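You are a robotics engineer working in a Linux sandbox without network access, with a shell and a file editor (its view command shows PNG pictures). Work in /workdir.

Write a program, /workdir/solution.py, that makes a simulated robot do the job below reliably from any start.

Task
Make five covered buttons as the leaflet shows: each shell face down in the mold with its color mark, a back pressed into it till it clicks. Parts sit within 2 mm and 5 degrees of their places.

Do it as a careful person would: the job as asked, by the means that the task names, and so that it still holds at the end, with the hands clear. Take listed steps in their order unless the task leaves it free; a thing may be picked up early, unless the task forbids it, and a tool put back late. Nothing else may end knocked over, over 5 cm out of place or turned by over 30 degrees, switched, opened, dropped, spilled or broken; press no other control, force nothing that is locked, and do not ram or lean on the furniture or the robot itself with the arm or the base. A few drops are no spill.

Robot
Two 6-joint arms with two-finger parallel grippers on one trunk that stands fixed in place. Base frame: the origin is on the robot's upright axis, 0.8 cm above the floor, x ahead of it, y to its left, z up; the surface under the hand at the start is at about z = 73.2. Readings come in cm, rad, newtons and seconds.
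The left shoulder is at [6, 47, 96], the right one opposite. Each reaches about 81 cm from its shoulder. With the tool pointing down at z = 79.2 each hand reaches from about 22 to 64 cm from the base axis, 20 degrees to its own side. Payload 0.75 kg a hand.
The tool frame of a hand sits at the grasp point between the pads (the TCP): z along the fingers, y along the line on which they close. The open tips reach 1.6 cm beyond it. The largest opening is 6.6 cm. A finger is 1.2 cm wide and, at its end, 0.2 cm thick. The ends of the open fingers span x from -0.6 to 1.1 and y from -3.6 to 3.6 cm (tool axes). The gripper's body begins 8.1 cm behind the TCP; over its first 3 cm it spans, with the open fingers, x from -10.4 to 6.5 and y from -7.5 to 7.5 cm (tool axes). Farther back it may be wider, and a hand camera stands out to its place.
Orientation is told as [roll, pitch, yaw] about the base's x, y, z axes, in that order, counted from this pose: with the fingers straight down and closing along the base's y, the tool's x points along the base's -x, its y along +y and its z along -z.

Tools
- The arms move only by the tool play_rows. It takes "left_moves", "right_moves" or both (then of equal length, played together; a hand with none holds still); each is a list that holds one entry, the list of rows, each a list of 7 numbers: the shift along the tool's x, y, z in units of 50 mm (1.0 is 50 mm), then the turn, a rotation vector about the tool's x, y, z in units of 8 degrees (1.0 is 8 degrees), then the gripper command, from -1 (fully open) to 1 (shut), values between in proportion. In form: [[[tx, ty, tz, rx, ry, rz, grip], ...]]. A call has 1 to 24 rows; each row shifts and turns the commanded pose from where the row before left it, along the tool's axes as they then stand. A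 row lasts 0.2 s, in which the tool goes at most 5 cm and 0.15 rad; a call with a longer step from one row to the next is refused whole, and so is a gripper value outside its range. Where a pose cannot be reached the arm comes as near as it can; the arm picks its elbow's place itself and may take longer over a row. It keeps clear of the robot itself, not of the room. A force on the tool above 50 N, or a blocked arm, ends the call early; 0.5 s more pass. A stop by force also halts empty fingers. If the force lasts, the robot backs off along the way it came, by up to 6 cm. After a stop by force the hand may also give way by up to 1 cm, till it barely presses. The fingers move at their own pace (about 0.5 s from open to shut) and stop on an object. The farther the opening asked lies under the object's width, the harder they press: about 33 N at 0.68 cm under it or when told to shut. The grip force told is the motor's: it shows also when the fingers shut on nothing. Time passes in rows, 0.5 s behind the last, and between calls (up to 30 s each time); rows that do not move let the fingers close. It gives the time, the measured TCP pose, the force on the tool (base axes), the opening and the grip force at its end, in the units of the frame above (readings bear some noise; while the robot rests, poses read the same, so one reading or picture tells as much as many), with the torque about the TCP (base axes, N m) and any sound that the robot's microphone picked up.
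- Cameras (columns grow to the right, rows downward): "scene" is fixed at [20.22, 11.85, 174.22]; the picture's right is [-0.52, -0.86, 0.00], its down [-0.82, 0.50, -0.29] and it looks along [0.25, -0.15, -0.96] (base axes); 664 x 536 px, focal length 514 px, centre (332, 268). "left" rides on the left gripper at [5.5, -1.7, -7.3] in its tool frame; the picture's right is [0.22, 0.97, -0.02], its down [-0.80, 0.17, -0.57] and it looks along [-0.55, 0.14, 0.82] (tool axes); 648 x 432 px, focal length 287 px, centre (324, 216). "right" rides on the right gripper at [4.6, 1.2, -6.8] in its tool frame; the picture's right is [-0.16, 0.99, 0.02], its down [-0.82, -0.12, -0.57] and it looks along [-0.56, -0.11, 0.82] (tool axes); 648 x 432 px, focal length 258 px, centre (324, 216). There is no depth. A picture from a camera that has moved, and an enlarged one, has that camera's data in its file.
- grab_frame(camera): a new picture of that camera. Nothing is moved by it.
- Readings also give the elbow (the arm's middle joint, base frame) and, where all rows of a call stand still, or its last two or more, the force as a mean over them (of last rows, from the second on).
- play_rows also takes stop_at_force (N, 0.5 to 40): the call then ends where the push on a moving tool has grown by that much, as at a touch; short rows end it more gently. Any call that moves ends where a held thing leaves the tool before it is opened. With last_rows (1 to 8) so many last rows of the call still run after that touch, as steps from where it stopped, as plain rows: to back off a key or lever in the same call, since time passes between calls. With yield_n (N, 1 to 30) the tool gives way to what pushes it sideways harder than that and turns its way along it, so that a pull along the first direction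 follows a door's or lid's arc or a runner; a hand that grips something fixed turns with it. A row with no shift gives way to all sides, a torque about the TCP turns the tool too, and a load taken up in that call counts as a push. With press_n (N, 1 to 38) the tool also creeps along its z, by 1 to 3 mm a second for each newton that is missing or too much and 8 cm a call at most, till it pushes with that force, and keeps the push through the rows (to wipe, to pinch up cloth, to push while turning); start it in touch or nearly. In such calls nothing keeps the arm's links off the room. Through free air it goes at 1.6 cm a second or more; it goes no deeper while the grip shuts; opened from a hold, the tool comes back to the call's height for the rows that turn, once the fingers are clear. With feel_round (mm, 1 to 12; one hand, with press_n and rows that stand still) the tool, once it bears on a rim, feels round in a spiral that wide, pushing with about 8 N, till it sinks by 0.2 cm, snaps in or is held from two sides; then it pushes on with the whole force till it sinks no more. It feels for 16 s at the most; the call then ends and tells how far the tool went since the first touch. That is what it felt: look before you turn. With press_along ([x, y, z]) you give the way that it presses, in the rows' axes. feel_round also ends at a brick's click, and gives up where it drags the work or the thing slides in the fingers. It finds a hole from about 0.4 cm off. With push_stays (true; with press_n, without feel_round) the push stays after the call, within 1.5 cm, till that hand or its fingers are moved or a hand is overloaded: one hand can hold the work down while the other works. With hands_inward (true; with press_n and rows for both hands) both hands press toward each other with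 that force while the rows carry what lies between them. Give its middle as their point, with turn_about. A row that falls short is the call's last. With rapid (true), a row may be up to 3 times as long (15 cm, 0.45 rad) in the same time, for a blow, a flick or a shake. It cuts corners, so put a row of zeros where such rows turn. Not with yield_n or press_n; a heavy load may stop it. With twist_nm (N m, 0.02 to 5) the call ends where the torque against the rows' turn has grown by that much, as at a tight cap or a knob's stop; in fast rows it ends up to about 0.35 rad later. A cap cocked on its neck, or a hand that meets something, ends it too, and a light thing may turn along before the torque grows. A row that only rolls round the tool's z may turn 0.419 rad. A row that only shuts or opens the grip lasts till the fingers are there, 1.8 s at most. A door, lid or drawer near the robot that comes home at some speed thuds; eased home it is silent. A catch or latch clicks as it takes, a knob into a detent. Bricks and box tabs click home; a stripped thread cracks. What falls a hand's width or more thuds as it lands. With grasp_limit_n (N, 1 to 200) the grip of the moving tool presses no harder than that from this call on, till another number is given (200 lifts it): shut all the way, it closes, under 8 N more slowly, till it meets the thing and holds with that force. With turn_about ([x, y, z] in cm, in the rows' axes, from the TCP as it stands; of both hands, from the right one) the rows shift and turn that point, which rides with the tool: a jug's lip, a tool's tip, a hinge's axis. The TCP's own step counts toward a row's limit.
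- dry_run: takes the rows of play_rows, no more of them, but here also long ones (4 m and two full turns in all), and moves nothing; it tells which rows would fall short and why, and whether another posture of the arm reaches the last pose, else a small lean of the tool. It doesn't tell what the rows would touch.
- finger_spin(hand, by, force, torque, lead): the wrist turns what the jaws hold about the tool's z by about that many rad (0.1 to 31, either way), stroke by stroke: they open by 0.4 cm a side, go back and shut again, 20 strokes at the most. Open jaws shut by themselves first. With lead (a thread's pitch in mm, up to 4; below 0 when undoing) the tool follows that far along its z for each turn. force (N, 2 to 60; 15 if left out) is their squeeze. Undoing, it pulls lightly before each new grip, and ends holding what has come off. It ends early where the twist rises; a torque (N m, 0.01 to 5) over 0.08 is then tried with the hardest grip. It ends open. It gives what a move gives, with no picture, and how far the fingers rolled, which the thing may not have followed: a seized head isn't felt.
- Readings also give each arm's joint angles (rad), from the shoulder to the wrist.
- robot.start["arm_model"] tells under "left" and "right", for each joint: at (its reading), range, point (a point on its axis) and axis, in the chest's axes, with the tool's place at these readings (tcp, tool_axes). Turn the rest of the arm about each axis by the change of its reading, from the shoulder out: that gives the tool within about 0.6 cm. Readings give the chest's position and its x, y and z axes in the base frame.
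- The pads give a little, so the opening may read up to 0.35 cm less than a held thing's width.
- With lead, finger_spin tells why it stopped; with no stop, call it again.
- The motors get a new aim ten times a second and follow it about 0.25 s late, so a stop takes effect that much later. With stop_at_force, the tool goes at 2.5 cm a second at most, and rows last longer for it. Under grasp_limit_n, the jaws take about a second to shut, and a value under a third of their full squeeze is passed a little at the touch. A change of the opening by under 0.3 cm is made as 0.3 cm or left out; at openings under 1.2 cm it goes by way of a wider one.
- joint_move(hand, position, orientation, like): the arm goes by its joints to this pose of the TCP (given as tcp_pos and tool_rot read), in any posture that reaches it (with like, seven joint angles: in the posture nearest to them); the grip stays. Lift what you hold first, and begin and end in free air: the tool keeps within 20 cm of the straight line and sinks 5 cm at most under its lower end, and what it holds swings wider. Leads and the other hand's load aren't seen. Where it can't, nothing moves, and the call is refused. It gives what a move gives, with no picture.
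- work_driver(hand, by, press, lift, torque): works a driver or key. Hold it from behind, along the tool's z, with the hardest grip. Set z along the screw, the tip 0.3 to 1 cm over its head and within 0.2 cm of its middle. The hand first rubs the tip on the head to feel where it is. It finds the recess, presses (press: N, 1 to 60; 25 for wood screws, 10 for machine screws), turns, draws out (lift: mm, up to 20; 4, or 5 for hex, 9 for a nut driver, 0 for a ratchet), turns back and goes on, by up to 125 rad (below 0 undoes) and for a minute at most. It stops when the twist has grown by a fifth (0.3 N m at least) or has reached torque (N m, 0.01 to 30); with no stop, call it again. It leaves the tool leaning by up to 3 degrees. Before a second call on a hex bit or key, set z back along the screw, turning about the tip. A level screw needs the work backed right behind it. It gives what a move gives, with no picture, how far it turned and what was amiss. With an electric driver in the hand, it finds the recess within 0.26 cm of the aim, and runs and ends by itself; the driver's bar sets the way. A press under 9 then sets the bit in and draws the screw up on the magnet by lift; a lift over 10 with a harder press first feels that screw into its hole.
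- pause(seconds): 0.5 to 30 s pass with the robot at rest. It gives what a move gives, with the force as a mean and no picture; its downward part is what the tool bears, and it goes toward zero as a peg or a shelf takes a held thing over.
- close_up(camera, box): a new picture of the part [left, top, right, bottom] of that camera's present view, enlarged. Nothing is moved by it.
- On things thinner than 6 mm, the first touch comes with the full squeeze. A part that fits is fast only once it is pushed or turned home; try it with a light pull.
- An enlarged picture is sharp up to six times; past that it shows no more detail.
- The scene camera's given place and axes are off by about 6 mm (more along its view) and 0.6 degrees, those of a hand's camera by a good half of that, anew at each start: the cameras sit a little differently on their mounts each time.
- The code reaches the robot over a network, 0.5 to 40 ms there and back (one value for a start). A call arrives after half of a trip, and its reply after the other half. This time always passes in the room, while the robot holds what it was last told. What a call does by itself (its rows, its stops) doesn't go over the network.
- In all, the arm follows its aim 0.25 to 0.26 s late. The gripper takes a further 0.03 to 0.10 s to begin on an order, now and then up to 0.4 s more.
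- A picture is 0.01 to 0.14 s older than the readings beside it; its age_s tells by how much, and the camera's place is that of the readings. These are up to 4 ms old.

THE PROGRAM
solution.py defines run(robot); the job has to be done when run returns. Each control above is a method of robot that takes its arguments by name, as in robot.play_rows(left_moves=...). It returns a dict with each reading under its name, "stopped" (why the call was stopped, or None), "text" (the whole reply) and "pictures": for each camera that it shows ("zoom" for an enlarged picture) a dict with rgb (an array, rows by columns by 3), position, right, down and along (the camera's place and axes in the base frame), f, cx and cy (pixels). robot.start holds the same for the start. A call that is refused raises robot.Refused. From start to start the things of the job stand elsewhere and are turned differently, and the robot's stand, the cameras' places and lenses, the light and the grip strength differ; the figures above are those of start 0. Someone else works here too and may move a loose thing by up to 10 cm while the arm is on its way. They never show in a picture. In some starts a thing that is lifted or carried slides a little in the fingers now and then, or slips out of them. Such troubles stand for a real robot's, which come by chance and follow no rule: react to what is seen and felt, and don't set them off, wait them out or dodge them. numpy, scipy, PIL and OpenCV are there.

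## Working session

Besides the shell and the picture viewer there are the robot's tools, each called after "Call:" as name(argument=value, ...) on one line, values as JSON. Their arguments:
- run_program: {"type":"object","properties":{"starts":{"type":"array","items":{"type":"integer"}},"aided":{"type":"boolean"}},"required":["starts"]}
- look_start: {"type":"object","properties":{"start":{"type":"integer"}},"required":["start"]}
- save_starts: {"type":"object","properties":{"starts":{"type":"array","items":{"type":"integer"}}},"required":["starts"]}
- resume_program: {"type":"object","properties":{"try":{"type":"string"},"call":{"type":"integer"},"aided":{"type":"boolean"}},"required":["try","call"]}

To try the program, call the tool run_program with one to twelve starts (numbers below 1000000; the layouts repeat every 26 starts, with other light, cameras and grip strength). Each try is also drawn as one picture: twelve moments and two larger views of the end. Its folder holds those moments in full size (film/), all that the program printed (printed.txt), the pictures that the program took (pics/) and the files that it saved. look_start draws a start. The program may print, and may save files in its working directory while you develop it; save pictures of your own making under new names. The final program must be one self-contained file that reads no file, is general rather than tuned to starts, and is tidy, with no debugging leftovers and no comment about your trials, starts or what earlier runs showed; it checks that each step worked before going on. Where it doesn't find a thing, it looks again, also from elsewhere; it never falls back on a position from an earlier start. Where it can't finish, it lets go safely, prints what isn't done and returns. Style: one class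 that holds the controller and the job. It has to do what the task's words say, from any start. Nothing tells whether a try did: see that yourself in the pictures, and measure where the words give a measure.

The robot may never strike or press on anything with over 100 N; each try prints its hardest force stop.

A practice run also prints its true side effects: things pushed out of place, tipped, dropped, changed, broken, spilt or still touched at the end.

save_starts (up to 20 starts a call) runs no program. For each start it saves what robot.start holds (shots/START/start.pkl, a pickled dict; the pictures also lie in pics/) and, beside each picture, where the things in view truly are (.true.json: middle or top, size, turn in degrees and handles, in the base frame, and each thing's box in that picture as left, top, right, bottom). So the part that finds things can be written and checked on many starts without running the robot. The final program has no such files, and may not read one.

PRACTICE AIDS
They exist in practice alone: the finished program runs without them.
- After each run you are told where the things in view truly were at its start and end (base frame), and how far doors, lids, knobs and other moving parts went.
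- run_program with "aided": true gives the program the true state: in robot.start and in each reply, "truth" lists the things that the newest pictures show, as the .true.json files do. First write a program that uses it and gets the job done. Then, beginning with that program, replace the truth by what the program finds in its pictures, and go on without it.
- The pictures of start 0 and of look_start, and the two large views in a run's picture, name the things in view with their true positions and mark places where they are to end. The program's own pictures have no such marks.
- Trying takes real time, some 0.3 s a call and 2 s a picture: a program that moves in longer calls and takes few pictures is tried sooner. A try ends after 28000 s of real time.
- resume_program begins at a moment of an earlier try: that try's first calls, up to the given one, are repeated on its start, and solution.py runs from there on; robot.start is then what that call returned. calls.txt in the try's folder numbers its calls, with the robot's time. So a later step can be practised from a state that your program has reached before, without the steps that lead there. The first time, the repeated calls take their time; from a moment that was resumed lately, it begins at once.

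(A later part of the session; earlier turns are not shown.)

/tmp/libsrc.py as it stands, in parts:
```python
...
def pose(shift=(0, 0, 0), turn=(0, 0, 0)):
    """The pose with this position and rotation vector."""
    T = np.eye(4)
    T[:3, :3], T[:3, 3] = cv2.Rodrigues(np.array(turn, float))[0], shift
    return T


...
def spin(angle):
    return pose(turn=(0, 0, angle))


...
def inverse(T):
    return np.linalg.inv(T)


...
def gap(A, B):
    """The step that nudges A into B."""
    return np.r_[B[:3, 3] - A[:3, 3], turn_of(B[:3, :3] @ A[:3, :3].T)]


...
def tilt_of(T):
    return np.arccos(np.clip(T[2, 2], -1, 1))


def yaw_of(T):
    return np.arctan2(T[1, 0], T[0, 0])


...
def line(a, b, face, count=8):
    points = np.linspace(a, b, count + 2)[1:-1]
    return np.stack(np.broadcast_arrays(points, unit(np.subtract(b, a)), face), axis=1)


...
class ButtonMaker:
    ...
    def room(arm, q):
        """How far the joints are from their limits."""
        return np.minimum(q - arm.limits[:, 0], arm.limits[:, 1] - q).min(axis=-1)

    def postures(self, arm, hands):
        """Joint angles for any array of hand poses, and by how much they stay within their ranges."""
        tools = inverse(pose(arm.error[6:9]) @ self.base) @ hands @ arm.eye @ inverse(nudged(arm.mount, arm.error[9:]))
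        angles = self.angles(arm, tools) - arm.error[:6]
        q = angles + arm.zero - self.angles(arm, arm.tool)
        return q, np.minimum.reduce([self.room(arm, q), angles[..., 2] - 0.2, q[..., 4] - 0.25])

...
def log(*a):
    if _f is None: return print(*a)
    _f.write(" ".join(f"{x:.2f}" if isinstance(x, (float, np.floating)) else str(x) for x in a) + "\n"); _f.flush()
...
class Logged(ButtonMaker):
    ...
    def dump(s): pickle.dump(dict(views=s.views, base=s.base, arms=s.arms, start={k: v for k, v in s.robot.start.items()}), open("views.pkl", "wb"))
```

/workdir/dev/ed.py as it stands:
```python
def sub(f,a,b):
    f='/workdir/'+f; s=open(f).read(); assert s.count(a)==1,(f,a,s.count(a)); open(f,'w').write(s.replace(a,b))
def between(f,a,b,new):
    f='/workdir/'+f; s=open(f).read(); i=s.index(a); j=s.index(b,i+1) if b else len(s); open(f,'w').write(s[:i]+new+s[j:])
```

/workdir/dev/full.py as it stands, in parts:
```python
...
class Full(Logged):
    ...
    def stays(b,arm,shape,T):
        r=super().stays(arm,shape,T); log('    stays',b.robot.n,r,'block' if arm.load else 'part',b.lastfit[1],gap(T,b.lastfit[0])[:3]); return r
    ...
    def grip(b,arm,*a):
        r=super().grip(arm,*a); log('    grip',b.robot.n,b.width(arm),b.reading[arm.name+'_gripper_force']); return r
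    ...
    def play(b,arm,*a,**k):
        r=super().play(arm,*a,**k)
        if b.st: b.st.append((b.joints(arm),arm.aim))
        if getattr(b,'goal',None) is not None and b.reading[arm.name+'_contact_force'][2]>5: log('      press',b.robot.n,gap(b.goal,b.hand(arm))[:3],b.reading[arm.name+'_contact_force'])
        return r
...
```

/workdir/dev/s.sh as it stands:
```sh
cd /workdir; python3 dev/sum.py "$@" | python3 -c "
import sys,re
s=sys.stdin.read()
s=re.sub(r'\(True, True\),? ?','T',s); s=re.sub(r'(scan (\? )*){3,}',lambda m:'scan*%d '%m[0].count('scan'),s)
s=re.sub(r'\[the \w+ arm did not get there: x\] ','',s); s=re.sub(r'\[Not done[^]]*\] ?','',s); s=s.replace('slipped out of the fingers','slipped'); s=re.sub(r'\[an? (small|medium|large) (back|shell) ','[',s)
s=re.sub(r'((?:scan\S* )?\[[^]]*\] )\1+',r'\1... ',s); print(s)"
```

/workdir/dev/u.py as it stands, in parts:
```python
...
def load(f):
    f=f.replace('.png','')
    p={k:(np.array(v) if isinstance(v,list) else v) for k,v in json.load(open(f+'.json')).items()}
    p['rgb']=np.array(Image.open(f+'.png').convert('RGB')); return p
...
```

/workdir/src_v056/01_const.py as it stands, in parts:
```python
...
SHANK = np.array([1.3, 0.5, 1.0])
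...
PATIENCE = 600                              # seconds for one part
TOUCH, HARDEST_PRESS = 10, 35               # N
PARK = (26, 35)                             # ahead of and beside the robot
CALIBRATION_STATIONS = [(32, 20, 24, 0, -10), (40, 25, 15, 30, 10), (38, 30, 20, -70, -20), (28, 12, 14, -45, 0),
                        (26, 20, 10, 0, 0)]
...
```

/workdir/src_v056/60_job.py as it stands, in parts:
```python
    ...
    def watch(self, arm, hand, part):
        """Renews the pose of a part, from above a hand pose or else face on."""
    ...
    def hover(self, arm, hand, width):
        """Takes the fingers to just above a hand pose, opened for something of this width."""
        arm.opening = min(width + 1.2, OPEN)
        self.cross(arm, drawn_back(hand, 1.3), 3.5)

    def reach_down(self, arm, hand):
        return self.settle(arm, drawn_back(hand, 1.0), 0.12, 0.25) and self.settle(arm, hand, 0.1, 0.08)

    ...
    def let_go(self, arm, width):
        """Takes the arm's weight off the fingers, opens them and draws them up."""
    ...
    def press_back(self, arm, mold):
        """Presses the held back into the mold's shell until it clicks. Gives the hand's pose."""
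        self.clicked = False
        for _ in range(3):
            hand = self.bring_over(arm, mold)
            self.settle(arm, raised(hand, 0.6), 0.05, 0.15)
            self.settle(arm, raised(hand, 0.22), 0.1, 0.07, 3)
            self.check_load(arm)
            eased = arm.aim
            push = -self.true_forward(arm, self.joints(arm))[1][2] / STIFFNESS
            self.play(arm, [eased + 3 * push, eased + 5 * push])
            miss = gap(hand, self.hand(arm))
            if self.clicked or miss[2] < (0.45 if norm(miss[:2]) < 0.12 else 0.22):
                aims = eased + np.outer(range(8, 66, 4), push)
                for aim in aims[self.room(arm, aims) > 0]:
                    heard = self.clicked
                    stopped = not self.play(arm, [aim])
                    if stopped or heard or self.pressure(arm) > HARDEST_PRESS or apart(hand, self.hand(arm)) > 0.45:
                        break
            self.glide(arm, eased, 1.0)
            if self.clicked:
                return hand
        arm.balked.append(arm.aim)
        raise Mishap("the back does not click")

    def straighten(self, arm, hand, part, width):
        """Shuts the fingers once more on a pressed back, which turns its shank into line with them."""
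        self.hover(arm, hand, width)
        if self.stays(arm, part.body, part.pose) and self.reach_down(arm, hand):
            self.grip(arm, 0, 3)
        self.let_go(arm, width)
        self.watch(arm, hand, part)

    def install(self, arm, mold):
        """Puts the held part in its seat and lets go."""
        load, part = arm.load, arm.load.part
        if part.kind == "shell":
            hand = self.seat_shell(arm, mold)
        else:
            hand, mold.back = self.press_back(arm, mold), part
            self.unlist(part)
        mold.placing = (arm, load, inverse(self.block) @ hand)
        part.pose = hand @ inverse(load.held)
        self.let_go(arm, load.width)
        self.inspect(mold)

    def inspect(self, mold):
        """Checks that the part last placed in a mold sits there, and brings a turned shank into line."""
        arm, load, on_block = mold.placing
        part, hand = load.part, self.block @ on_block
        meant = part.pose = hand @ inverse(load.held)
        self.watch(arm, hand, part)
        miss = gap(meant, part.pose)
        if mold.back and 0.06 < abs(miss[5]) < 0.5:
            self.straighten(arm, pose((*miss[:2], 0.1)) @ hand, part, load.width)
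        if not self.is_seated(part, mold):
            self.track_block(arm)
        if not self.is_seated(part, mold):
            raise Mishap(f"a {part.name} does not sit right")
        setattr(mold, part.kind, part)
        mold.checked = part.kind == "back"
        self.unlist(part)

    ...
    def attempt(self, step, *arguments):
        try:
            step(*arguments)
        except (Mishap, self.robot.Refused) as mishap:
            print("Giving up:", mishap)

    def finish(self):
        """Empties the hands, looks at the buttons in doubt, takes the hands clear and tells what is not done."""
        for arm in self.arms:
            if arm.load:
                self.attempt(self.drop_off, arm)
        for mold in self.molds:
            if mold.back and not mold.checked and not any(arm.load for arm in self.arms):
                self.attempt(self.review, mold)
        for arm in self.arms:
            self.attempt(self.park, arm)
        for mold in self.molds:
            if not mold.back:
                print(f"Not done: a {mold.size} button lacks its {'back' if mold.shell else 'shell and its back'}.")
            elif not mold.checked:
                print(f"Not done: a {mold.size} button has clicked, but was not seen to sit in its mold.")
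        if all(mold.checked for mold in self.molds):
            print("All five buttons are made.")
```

View /tmp/m.png

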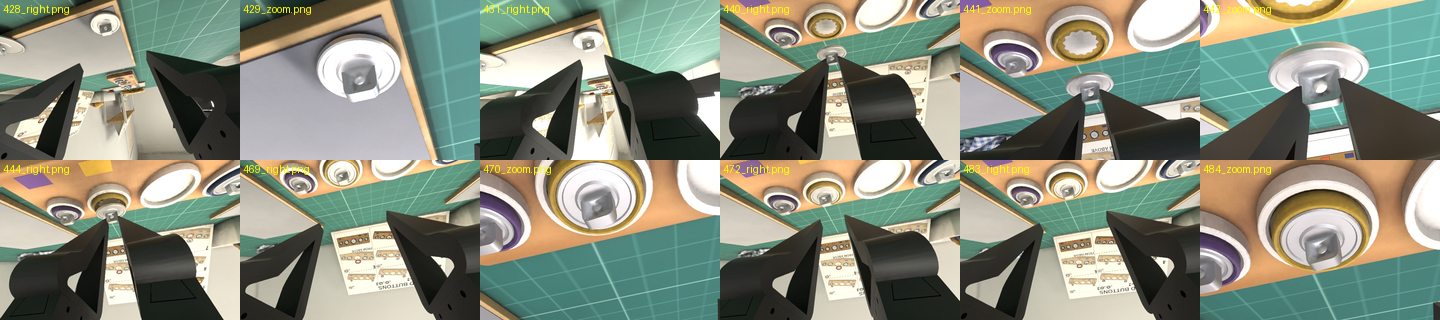

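```bash
cd /workdir/dev && python3 - <<'E'
from ed import *
f='src/60_job.py'
sub(f,'''                aims = eased + np.outer(range(8, 66, 4), push)
                for aim in aims[self.room(arm, aims) > 0]:
''','''                aims = eased + np.outer(range(8, 65), push)
                for aim in reversed(aims[self.room(arm, aims) > 0][::-4]):      # by 4 N, up to the joints' limits
''')
between(f,'    def straighten(self','    def install','''    def askew(self, T):
        """The angle by which the shank of a back at pose T is out of line with the row of molds."""
        return yaw_of(inverse(self.block) @ T) % np.pi - np.pi / 2

    def straighten(self, arm, hand, load):
        """Takes a pressed back by its shank once more and rolls the wrist to bring it into line.
        Fingers on the shank's sides turn it already as they shut; those on its ends do not."""
        part, meant = load.part, hand @ inverse(load.held)
        hand = pose((*gap(meant, part.pose)[:2], 0.1)) @ hand
        turns = np.array([gap(meant, part.pose)[5] * (load.width > SHANK[:2].mean()), -self.askew(meant)])
        begin, end = (hand @ spin(roll) for roll in np.clip(turns / hand[2, 2], -0.2, 0.2))
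        self.hover(arm, begin, load.width)
        if self.stays(arm, part.body, part.pose) and self.reach_down(arm, begin):
            self.grip(arm, 0, 3)
            self.play(arm, [arm.aim + self.postures(arm, end)[0] - self.postures(arm, begin)[0]])
        self.let_go(arm, load.width)
        self.watch(arm, hand, part)

''')
sub(f,'''        meant = part.pose = hand @ inverse(load.held)
        self.watch(arm, hand, part)
        miss = gap(meant, part.pose)
        if mold.back and 0.06 < abs(miss[5]) < 0.5:
            self.straighten(arm, pose((*miss[:2], 0.1)) @ hand, part, load.width)
''','''        meant = part.pose = hand @ inverse(load.held)
        self.watch(arm, hand, part)
        for _ in range(2):
            if mold.back and abs(self.askew(part.pose)) > 0.65 * IN_LINE and abs(gap(meant, part.pose)[5]) < 0.5:
                self.straighten(arm, hand, load)
''')
sub(f,'mold.checked = part.kind == "back"','mold.checked = part.kind == "back" and abs(self.askew(part.pose)) < IN_LINE')
sub(f,'was not seen to sit in its mold','was not seen to sit straight in its mold')
sub('src/01_const.py','''TOUCH, HARDEST_PRESS = 10, 35               # N
''','''TOUCH, HARDEST_PRESS = 10, 35               # N
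IN_LINE = np.radians(5)                     # by how much a shank may be turned
''')
E
cd ..; awk 'length>120' src/*.py; cat > dev/twist.py <<'E'
class Tw(Full):
    bias=0
    def askew(b,T): return super().askew(T)-b.bias
    def straighten(b,arm,hand,load):
        y=Full.askew(b,load.part.pose); super().straighten(arm,hand,load)
        log('TWIST w%.1f pitch %.0f: %.1f -> %.1f (aim %.1f) tilt %.1f'%(load.width,180-np.degrees(tilt_of(hand)),*np.degrees([y,Full.askew(b,load.part.pose),b.bias,tilt_of(load.part.pose)])))
def run(robot):
    b=Tw(robot)
    try:
        b.attempt(b.work)
        for b.bias in (.12,0,-.12):
            for m in b.molds: b.attempt(b.review,m); m.checked=False
        b.bias=0; b.finish()
    except Exception: log(traceback.format_exc())
    log('END',[(bool(m.shell),bool(m.back)) for m in b.molds]); b.dump()
E
sh dev/build.sh "dev/full.py dev/twist.py"
```

```text
(no output)
```

Call:
run_program(starts=[275,281], aided=true)

```text
start 275: the program ran to its end; ended at 1055 s after 1035 calls; force stops 0; side effects: cb back blue is still touched; picture: runs/060_start275/film.png
truly, at the start (base frame, cm): mold block middle [55.4, 4.1, 74.9], turned -86.0 degrees; button shell middle [59.1, 32.8, 75.7], turned -86.0 degrees; button shell middle [50.9, 24.1, 75.7], turned -86.0 degrees; button shell middle [68.0, 28.7, 75.7], turned -86.0 degrees; button shell middle [50.5, 32.9, 75.7], turned -91.0 degrees; button shell middle [59.7, 24.8, 75.7], turned -86.0 degrees; small button back middle [48.5, -14.4, 74.1], turned 166.0 degrees; medium button back middle [54.3, -29.4, 75.1], turned 178.0 degrees; large button back middle [66.0, -30.2, 75.1], turned 56.0 degrees; medium button back middle [55.8, -16.0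, 75.1], turned -76.0 degrees; small button back middle [53.4, -25.6, 75.1], turned 134.0 degrees; backs board middle [63.9, -21.2, 74.0], turned -86.0 degrees; shell board middle [58.8, 31.0, 74.4], turned -86.0 degrees
truly, at the end (base frame, cm): mold block middle [55.2, 3.3, 74.9], turned -86.0 degrees; button shell middle [55.2, 13.7, 76.1], turned -86.0 degrees; button shell middle [55.5, 9.1, 76.1], turned -119.0 degrees; button shell middle [55.9, 3.4, 76.1], turned -107.0 degrees; button shell middle [29.2, -36.6, 87.7], turned -174.0 degrees; button shell middle [56.6, -7.1, 76.1], turned -180.0 degrees; small button back middle [55.2, 13.7, 76.9], turned -79.0 degrees; medium button back middle [29.4, -36.8, 88.4], turned 137.0 degrees; large button back middle [67.8, -8.9, 74.1], turned 34.0 degrees; medium button back middle [55.5, 9.1, 76.9], turned -78.0 degrees; small button back middle [56.6, -7.1, 76.9], turned 94.0 degrees; shell board middle [58.8, 31.0, 74.4], turned -86.0 degrees; backs board middle [64.0, -21.1, 74.0], turned -85.0 degrees; button leaflet middle [89.8, 9.3, 86.1], turned -87.0 degrees

start 281: the program ran to its end; ended at 930 s after 975 calls; force stops 0; side effects: none; picture: runs/060_start281/film.png
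truly, at the start (base frame, cm): mold block middle [55.6, -3.3, 76.3], turned -82.0 degrees; button shell middle [57.4, 25.5, 77.0], turned -82.0 degrees; button shell middle [50.8, 16.3, 77.0], turned -82.0 degrees; button shell middle [65.5, 21.7, 77.0], turned -82.0 degrees; button shell middle [49.6, 24.4, 77.0], turned -82.0 degrees; button shell middle [58.6, 17.4, 77.0], turned -82.0 degrees; small button back middle [55.8, -28.5, 76.4], turned -106.0 degrees; medium button back middle [72.7, -36.9, 76.4], turned 29.0 degrees; large button back middle [55.6, -36.1, 76.4], turned -67.0 degrees; medium button back middle [65.0, -38.6, 76.4], turned -81.0 degrees; small button back middle [56.0, -20.1, 76.4], turned 94.0 degrees; folded yellow t-shirt middle [51.7, 52.2, 78.0], turned -81.0 degrees; folded yellow t-shirt middle [52.7, 52.7, 75.9], turned -83.0 degrees
truly, at the end (base frame, cm): mold block middle [55.6, -3.3, 76.3], turned -82.0 degrees; button shell middle [54.9, 7.2, 77.5], turned -90.0 degrees; button shell middle [55.5, 2.6, 77.5], turned -65.0 degrees; button shell middle [56.3, -3.3, 77.5], turned -70.0 degrees; button shell middle [57.1, -9.0, 77.5], turned -155.0 degrees; button shell middle [57.8, -13.7, 77.5], turned -132.0 degrees; small button back middle [57.8, -13.7, 78.3], turned -83.0 degrees; medium button back middle [57.1, -9.0, 78.3], turned 99.0 degrees; large button back middle [56.3, -3.3, 78.3], turned -82.0 degrees; medium button back middle [55.5, 2.6, 78.3], turned 100.0 degrees; small button back middle [54.9, 7.2, 78.3], turned 99.0 degrees; folded yellow t-shirt middle [51.7, 52.2, 78.0], turned -81.0 degrees; folded yellow t-shirt middle [52.7, 52.7, 75.9], turned -83.0 degrees; shell board middle [57.3, 23.7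, 75.7], turned -82.0 degrees; backs board middle [66.1, -29.3, 75.4], turned -88.0 degrees
```

```bash
cd /workdir && cp solution_v056.py solution.py; sh dev/s.sh runs/060_* | sed 's/STRAIGHTENn=/T/g'; grep -h 'TWIST' runs/060_*/log.txt | cut -c7-
```

```text
== runs/060_start275 | 32 11.2s scan scan l1p10 | 78 -11.2s l7p10> r3p25 
 139 11.2b scan r6p5> l1p15 T213 
 228 -11.2b r29p25E S[-0.03, -0.03, 0.02] 93.6 t0.0 | 271 6.2s l2p20 ? | 303 -6.2s l5p35 | 331 6.2b r8p15> l2p20 
 395 -6.2b r30p40E HF0.06/0 [does not show clearly in the fingers] HF0.06/0 scan r30p40E HT0.26/1 T468 [is not where it was] | 488 0.0s scan l2p30 
 521 0.0b r12p25> ~529 part 0.25 [-0.15 0.13 -0.02] [the fingers missed a large back] r14p-15> ~548 part 0.52 [ 0.19 -0.18 0.04] [the fingers missed a large back] r14p10> r15p15> [the fingers missed a large back] r16p-30> r15p-30> [the fingers missed a large back] r16p35> ~605 part 0.15 [-0.01 0.02 0.01] ~610 part 0.37 [-0.15 0.26 0.09] [the fingers missed a large back] r10p45 ~626 part 0.32 [-0.12 0.18 0.05] ~631 part 0.18 [-0.07 0.02 -0.14] ? ~636 part 0.31 [-0.14 0.16 0.02] [the fingers missed a large back] r12p50 ~647 part 0.23 [-0.05 0.09 0.02] ? [the fingers missed a large back] r11p20> ~664 part 0.17 [0. 0.11 0.04] ~669 part 0.39 [-0.11 0.27 0.04] ~674 part 0.31 [-0.19 0.11 0. ] [the fingers missed a large back] r13p-25> ~687 part 0.43 [ 0.15 -0.2 -0.02] ~692 part 0.57 [ 0.16 -0.18 0.03] [the fingers missed a large back] r13p10> ~712 part 0.15 [-0.03 0.04 -0.03] ~717 part 0.39 [-0.1 0.2 0. ] [the fingers missed a large back] r15p-10> [the fingers missed a large back] r15p25k14> ~750 part 0.08 [-0.03 -0.07 -0.02] [the fingers missed a large back] r15p35> ~768 part 0.23 [-0.03 0.27 0.14] ~773 part 0.12 [-0. 0. 0.01] ~778 part 0.20 [0.03 0.13 0.13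] [the fingers missed a large back] r15p40k14 r14p40k14 ~793 part 0.15 [0.04 0.02 0.08] r13p45k14 ~801 part 0.17 [0.04 0.09 0.09] [the fingers missed a large back] r15p-35> r13p40 ~820 part 0.28 [-0. 0.1 0.04] ~825 part 0.15 [-0.04 -0.09 -0.07] [the fingers missed a large back] r14p-30> r14p-30> [the fingers missed a large back] [Giving up: a large back does not get to its seat] 
 848 0.0b r18p30> ~855 part 0.09 [-0.01 -0.01 0.01] ~860 part 0.26 [0.02 0.17 0.06] [the fingers missed a large back] r22p40k14> r24p45k14> [the fingers missed a large back] r26p40k29> r26p-35k14> ~907 part 0.10 [ 0.06 0.02 -0. ] r22p-35> ~922 part 0.47 [ 0.23 -0.02 -0.04] [the fingers missed a large back] r23p45> [the fingers missed a large back] r25p50k14> ~948 part 0.55 [-0.15 0.25 0.02] ~953 part 0.14 [-0.05 -0.01 -0.16] [is not where it was] scan [seems to lie out of reach] scan r31p50k20 [the fingers missed a large back] [seems to lie out of reach] scan [seems to lie out of reach] ... [Giving up: a large back does not get to its seat] T1024 
 AttributeError: 'NoneType' object has no attribute 'pose' 
 END [TT(True, False), TT]
== runs/060_start281 | 32 11.2s scan scan l2p20 | 74 -11.2s l6p15> r2p20 | 136 11.2b scan r8p10> l2p25 | 213 -11.2b r4p25 | 250 6.2s l3p30 | 281 -6.2s l6p5> r2p20 
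 336 6.2b r14p20k14> l4p35 T404 | 419 -6.2b r6p40 | 458 0.0s l6p40 | 491 0.0b r32p-25E 
 534 0.0b T543 T563 T587 T611 T632 T659 T679 T702 T724 T742 T760 T782 T806 T831 T849 T870 T893 T918 T939 T959 [All five buttons are made.] 
 END [TTTTT]

w0.5 pitch 15: -5.3 -> 1.4 (aim 0.0) tilt 0.0
w0.5 pitch 20: 2.8 -> 8.2 (aim 6.9) tilt 0.0
w0.5 pitch 35: -3.7 -> -0.3 (aim 0.0) tilt 0.0
w0.5 pitch 25: 1.9 -> 9.2 (aim 6.9) tilt 0.0
w0.5 pitch 35: -0.5 -> 7.0 (aim 6.9) tilt 0.0
w1.2 pitch 25: 0.2 -> 7.0 (aim 6.9) tilt 0.0
w0.5 pitch 39: -0.3 -> 5.2 (aim 6.9) tilt 0.0
w0.5 pitch 25: -0.0 -> 6.3 (aim 6.9) tilt 0.0
w0.5 pitch 25: 9.2 -> 0.0 (aim 0.0) tilt 0.0
w0.5 pitch 35: 6.8 -> 0.2 (aim 0.0) tilt 0.0
w1.2 pitch 25: 6.8 -> -1.0 (aim 0.0) tilt 0.0
w0.5 pitch 39: 5.4 -> -1.0 (aim 0.0) tilt 0.0
w0.5 pitch 25: 5.9 -> -0.3 (aim 0.0) tilt 0.0
w0.5 pitch 25: -0.4 -> -5.4 (aim -6.9) tilt 0.0
w0.5 pitch 35: 0.4 -> -5.3 (aim -6.9) tilt 0.0
w1.2 pitch 25: -1.1 -> -7.4 (aim -6.9) tilt 0.0
w0.5 pitch 39: -0.9 -> -6.8 (aim -6.9) tilt 0.0
w0.5 pitch 25: 0.0 -> -7.2 (aim -6.9) tilt 0.0
w0.5 pitch 25: -5.3 -> 0.7 (aim 0.0) tilt 0.0
w0.5 pitch 35: -5.4 -> 1.5 (aim 0.0) tilt 0.0
w1.2 pitch 25: -7.5 -> -0.2 (aim 0.0) tilt 0.0
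w0.5 pitch 39: -7.0 -> 0.6 (aim 0.0) tilt 0.0
w0.5 pitch 25: -7.3 -> -0.4 (aim 0.0) tilt 0.0
```

```bash
cd /workdir && cmp solution.py solution_v056.py && echo same; ls src src_v056; wc -l src/*.py; diff -r src src_v056; ls runs | tail -8
```

```text
same
src:
00_head.py
01_const.py
10_math.py
12_shapes.py
15_init.py
20_arm.py
30_mat.py
40_fit.py
45_search.py
50_plan.py
60_job.py
90_run.py

src_v056:
00_head.py
01_const.py
10_math.py
12_shapes.py
15_init.py
20_arm.py
30_mat.py
40_fit.py
45_search.py
50_plan.py
60_job.py
90_run.py
   15 src/00_head.py
   47 src/01_const.py
  104 src/10_math.py
   95 src/12_shapes.py
    8 src/15_init.py
  228 src/20_arm.py
  170 src/30_mat.py
  149 src/40_fit.py
  272 src/45_search.py
  152 src/50_plan.py
  377 src/60_job.py
    8 src/90_run.py
 1625 total
diff -r src/01_const.py src_v056/01_const.py
36d35
< IN_LINE = np.radians(5)                     # by how much a shank may be turned
diff -r src/60_job.py src_v056/60_job.py
224,225c224,225
<                 aims = eased + np.outer(range(8, 65), push)
<                 for aim in reversed(aims[self.room(arm, aims) > 0][::-4]):      # by 4 N, up to the joints' limits
---
>                 aims = eased + np.outer(range(8, 66, 4), push)
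>                 for aim in aims[self.room(arm, aims) > 0]:
236,248c236,239
<     def askew(self, T):
<         """The angle by which the shank of a back at pose T is out of line with the row of molds."""
<         return yaw_of(inverse(self.block) @ T) % np.pi - np.pi / 2
< 
<     def straighten(self, arm, hand, load):
<         """Takes a pressed back by its shank once more and rolls the wrist to bring it into line.
<         Fingers on the shank's sides turn it already as they shut; those on its ends do not."""
<         part, meant = load.part, hand @ inverse(load.held)
<         hand = pose((*gap(meant, part.pose)[:2], 0.1)) @ hand
<         turns = np.array([gap(meant, part.pose)[5] * (load.width > SHANK[:2].mean()), -self.askew(meant)])
<         begin, end = (hand @ spin(roll) for roll in np.clip(turns / hand[2, 2], -0.2, 0.2))
<         self.hover(arm, begin, load.width)
<         if self.stays(arm, part.body, part.pose) and self.reach_down(arm, begin):
---
>     def straighten(self, arm, hand, part, width):
>         """Shuts the fingers once more on a pressed back, which turns its shank into line with them."""
>         self.hover(arm, hand, width)
>         if self.stays(arm, part.body, part.pose) and self.reach_down(arm, hand):
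250,251c241
<             self.play(arm, [arm.aim + self.postures(arm, end)[0] - self.postures(arm, begin)[0]])
<         self.let_go(arm, load.width)
---
>         self.let_go(arm, width)
273,275c263,265
<         for _ in range(2):
<             if mold.back and abs(self.askew(part.pose)) > 0.65 * IN_LINE and abs(gap(meant, part.pose)[5]) < 0.5:
<                 self.straighten(arm, hand, load)
---
>         miss = gap(meant, part.pose)
>         if mold.back and 0.06 < abs(miss[5]) < 0.5:
>             self.straighten(arm, pose((*miss[:2], 0.1)) @ hand, part, load.width)
281c271
<         mold.checked = part.kind == "back" and abs(self.askew(part.pose)) < IN_LINE
---
>         mold.checked = part.kind == "back"
375c365
<                 print(f"Not done: a {mold.size} button has clicked, but was not seen to sit straight in its mold.")
---
>                 print(f"Not done: a {mold.size} button has clicked, but was not seen to sit in its mold.")
058_start278
058_start279
058_start280
058_start281
059_start275
059_start281
060_start275
060_start281
```

```bash
cd /workdir && ls runs/060_start275 | head -20; grep -n "" runs/060_start275/log.txt | wc -l; grep -n "n=4[3-9][0-9]\|n=5[0-2][0-9]" runs/060_start275/log.txt | head -60; cat dev/rng.py; cat dev/twist.py
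```

```text
calls.txt
film
film.png
log.txt
pics
printed.txt
solution.py
views.pkl
875
345:press_back n=443 t=444 cpu=55 right mold-6.2
365:straighten n=468 t=466 cpu=56 right [55.67 -5.86  3.82] yaw 179.2 tilt 140.1 .
378:complete n=488 t=487 cpu=65 mold0.0 shell
379:scan n=489 t=492 cpu=65 right shell
380:take n=490 t=492 cpu=65 large shell mold0.0
388:seat_shell n=502 t=505 cpu=66 left mold0.0
402:complete n=521 t=519 cpu=67 mold0.0 back
403:take n=521 t=519 cpu=67 large back mold0.0
import glob,os,sys
from PIL import Image, ImageDraw
d,a,b=sys.argv[1],int(sys.argv[2]),int(sys.argv[3]); w=int(sys.argv[4]) if len(sys.argv)>4 else 240; h=w*2//3; c=1440//w
fs=sorted(glob.glob(d+'/pics/*.png'),key=lambda f:int(os.path.basename(f).split('_')[0]))
fs=[f for f in fs if a<=int(os.path.basename(f).split('_')[0])<=b]
W=Image.new('RGB',(c*w,(len(fs)+c-1)//c*h))
for i,f in enumerate(fs):
    im=Image.open(f).convert('RGB').resize((w,h),Image.LANCZOS); ImageDraw.Draw(im).text((3,3),os.path.basename(f),fill='yellow'); W.paste(im,(i%c*w,i//c*h))
W.save('/tmp/m.png')
class Tw(Full):
    bias=0
    def askew(b,T): return super().askew(T)-b.bias
    def straighten(b,arm,hand,load):
        y=Full.askew(b,load.part.pose); super().straighten(arm,hand,load)
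        log('TWIST w%.1f pitch %.0f: %.1f -> %.1f (aim %.1f) tilt %.1f'%(load.width,180-np.degrees(tilt_of(hand)),*np.degrees([y,Full.askew(b,load.part.pose),b.bias,tilt_of(load.part.pose)])))
def run(robot):
    b=Tw(robot)
    try:
        b.attempt(b.work)
        for b.bias in (.12,0,-.12):
            for m in b.molds: b.attempt(b.review,m); m.checked=False
        b.bias=0; b.finish()
    except Exception: log(traceback.format_exc())
    log('END',[(bool(m.shell),bool(m.back)) for m in b.molds]); b.dump()
```

```bash
cd /workdir && sed -n 335,425p runs/060_start275/log.txt; cat runs/060_start275/printed.txt | head -40
```

```text
    colour [-0.27  0.14  0.13]
    rec v429 medium back 1 ([35.8  -2.27  0.33] yaw 93.0 tilt 0.4 0.72) true [35.45 -1.94] d3.0 yaw 93 tilt 0
    colour [-0.03 -0.01  0.05]
take n=429 t=424 cpu=52 medium back mold-6.2
    route 429 medium back mold-6.2 -> plan(right 30.3 w1.2 pitch40 skew0 z0.51 rest=False)
    rec v434 medium back 1 ([35.82 -2.25  0.28] yaw 91.6 tilt 0.3 0.78) true [35.45 -1.94] d3.0 yaw 93 tilt 0
    stays 436 True part 0.47 [-0.03  0.01  0.04]
    settle 438 2 [0.02 0.12 0.07] Fz 2.60
    settle 442 4 [-0.02  0.06  0.08] Fz 3.80
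    grip 443 1.08 24.30
press_back n=443 t=444 cpu=55 right mold-6.2
    fit_block 446 (v446) 0.25 -> ([55.51 -0.08  2.72] yaw -0.2 tilt 0.0 0.59)
    fit_block 447 (v446 v447) 0.08 -> ([55.5  -0.08  2.73] yaw -0.2 tilt 0.0 0.57)
    fit_block 447 (v447) 0.08 -> ([55.47 -0.08  2.74] yaw -0.1 tilt 0.0 0.55)
    held 448 True [0.31 0.71 0.71] [-0.    0.01  0.26] [ 0. -1.  0.] [55.73 -6.34  5.59] yaw 89.7 tilt 1.5 true [55.42 -5.91] d3.0 yaw 90 tilt 2
    stays 450 True block 0.55 [ 0.02 -0.01 -0.02]
    settle 450 0 [ 0.03  0.   -0.02] Fz 4.20
    settle 452 2 [-0.04 -0.06 -0.08] Fz 2.20
      press 453 [-0.08 -0.06  0.02] [-5.9, -7.7, 9.1]
      press 454 [-0.08 -0.08  0.02] [-0.6, -2.5, 10.6]
      press 455 [-0.07 -0.09 -0.02] [1.5, 2.0, 13.4]
      press 456 [-0.09 -0.13 -0.09] [-2.2, -4.7, 17.8]
      press 457 [-0.21 -0.17 -0.43] [-3.3, -5.3, 18.6]
      press 458 [-0.23 -0.19 -0.44] [4.2, 2.6, 23.4]
      press 459 [-0.25 -0.21 -0.45] [3.8, 3.3, 24.9]
  !! call 460 None ['heard: snap']
      press 460 [-0.33 -0.24 -0.57] [-2.1, -6.1, 29.5]
      press 461 [-0.39 -0.29 -0.58] [-2.8, -7.1, 33.8]
    grip 464 2.38 0.10
    rec v468 medium back 1 ([55.33 -6.03  3.08] yaw -83.5 tilt 0.3 0.78) true [55.04 -5.58] d3.0 yaw 97 tilt 0
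straighten n=468 t=466 cpu=56 right [55.67 -5.86  3.82] yaw 179.2 tilt 140.1 .
    stays 470 True part 0.55 [-0.04  0.01  0.01]
    settle 472 2 [0.   0.01 0.13] Fz 2.30
    settle 474 2 [0.03 0.03 0.08] Fz 4.50
    grip 475 0.00 17.50
    grip 478 2.38 0.00
    rec v482 medium back 1 ([54.35 -6.33  3.15] yaw -96.2 tilt 1.8 0.27) 
    rec v482 medium back 49 ([55.42 -6.12  3.11] yaw 89.3 tilt 11.1 0.31) 
    rec v485 medium back 1 ([54.95 -6.28  3.35] yaw 111.0 tilt 0.7 0.22) 
    rec v485 medium back 49 ([54.87 -6.28  3.49] yaw 122.5 tilt 10.4 0.22) 
    rec v488 medium back 1 ([55.25 -6.24  3.47] yaw 128.3 tilt 2.1 0.26) 
    rec v488 medium back 49 ([54.62 -6.54  4.23] yaw 132.7 tilt 14.0 0.34) 
PRINT Trying again: a medium back is not where it was
complete n=488 t=487 cpu=65 mold0.0 shell
scan n=489 t=492 cpu=65 right shell
take n=490 t=492 cpu=65 large shell mold0.0
    route 490 large shell mold0.0 -> plan(left 2.3 w4.5 pitch30 skew0 z-0.22 rest=False)
  look 494 left sure True [0.13 0.1  0.19] [-0.38  0.18 -0.19]
    rec v495 large shell 1 ([69.4  23.55  2.72] yaw 18.7 tilt 0.2 0.87) true [68.94 23.98] d4.5 yaw -90 tilt 0
    stays 497 True part 0.71 [ 0.03 -0.01 -0.  ]
    settle 498 1 [-0.02 -0.1  -0.  ] Fz 2.90
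    settle 501 3 [ 0.02  0.04 -0.1 ] Fz 3.90
    grip 502 4.36 24.80
seat_shell n=502 t=505 cpu=66 left mold0.0
  look 506 left sure True [ 0.   -0.11 -0.08] [ 0.09 -0.23  0.22]
    fit_block 506 (v506) 0.25 -> ([55.71 -0.22  2.6 ] yaw 0.5 tilt 0.0 0.25)
    spot_block 506 v506 (0.93) -> ([55.46 -0.81  2.7 ] yaw -1.0 tilt 0.0 0.93)
    fit_block 506 (v506) 0.40 -> ([55.46 -0.86  2.66] yaw -0.8 tilt 0.0 0.54)
    fit_block 507 (v506 v507) 0.08 -> ([55.42 -0.83  2.69] yaw -0.7 tilt 0.0 0.50)
    fit_block 507 (v507) 0.08 -> ([55.41 -0.83  2.69] yaw -0.7 tilt 0.0 0.48)
    held 508 True [0.8 0.8 0.8] [-0.01  0.04 -0.11] [ 1.  0. -0.] [55.85 -0.39  6.63] yaw -30.2 tilt 1.5 true [55.55 -0.  ] d4.5 yaw -110 tilt 1
    stays 510 True block 0.57 [ 0.04 -0.   -0.02]
    settle 512 2 [-0.04  0.05 -0.06] Fz 2.50
    settle 515 3 [-0.02 -0.01 -0.01] Fz -6.10
    grip 517 5.68 0.20
    rec v521 large shell 1 ([55.38 -0.76  3.06] yaw -30.1 tilt 0.3 0.84) true [55.02 -0.36] d4.5 yaw -111 tilt 0
  SEATED large shell mold0.0 [-0.04  0.07 -0.  ] yaw -30.0 tilt 0.0
complete n=521 t=519 cpu=67 mold0.0 back
take n=521 t=519 cpu=67 large back mold0.0
    route 521 large back mold0.0 -> plan(right 11.5 w0.5 pitch25 skew0 z0.42 rest=True)
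    rec v527 large back 1 ([ 62.79 -35.04   1.28] yaw 51.0 tilt 0.1 0.84) true [ 62.63 -34.61] d3.9 yaw 52 tilt 0
    stays 529 False part 0.25 [-0.15  0.13 -0.02]
    rec v532 large back 1 ([ 62.52 -34.64   1.27] yaw 49.2 tilt 0.1 0.85) true [ 62.36 -34.19] d3.9 yaw 50 tilt 0
    stays 534 True part 0.51 [-0.04 -0.    0.05]
    settle 536 2 [-0.02 -0.01  0.15] Fz 4.40
    settle 538 2 [ 0.27 -0.51  0.6 ] Fz 10.20
    grip 540 2.42 1.00
PRINT Trying again: the fingers missed a large back
take n=541 t=539 cpu=69 large back mold0.0
    route 541 large back mold0.0 -> plan(right 13.5 w0.5 pitch-15 skew0 z0.35 rest=True)
    rec v546 large back 1 ([ 61.68 -34.54   1.31] yaw 50.3 tilt 0.2 0.77) true [ 61.47 -34.13] d3.9 yaw 51 tilt 0
    stays 548 False part 0.52 [ 0.19 -0.18  0.04]
    rec v551 large back 1 ([ 61.88 -34.76   1.3 ] yaw 49.6 tilt 0.2 0.79) true [ 61.65 -34.34] d3.9 yaw 50 tilt 0
    stays 553 True part 0.44 [-0.01  0.    0.03]
    settle 555 2 [0.1  0.09 0.16] Fz 2.90
    settle 557 2 [0.26 0.23 0.91] Fz 14.50
    grip 559 2.40 0.10
PRINT Trying again: the fingers missed a large back
take n=560 t=558 cpu=71 large back mold0.0
    route 560 large back mold0.0 -> plan(right 13.7 w0.5 pitch10 skew0 z0.32 rest=True)
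    rec v565 large back 1 ([ 62.36 -35.1    1.29] yaw -129.3 tilt 0.1 0.79) true [ 62.13 -34.68] d3.9 yaw 51 tilt 0
```

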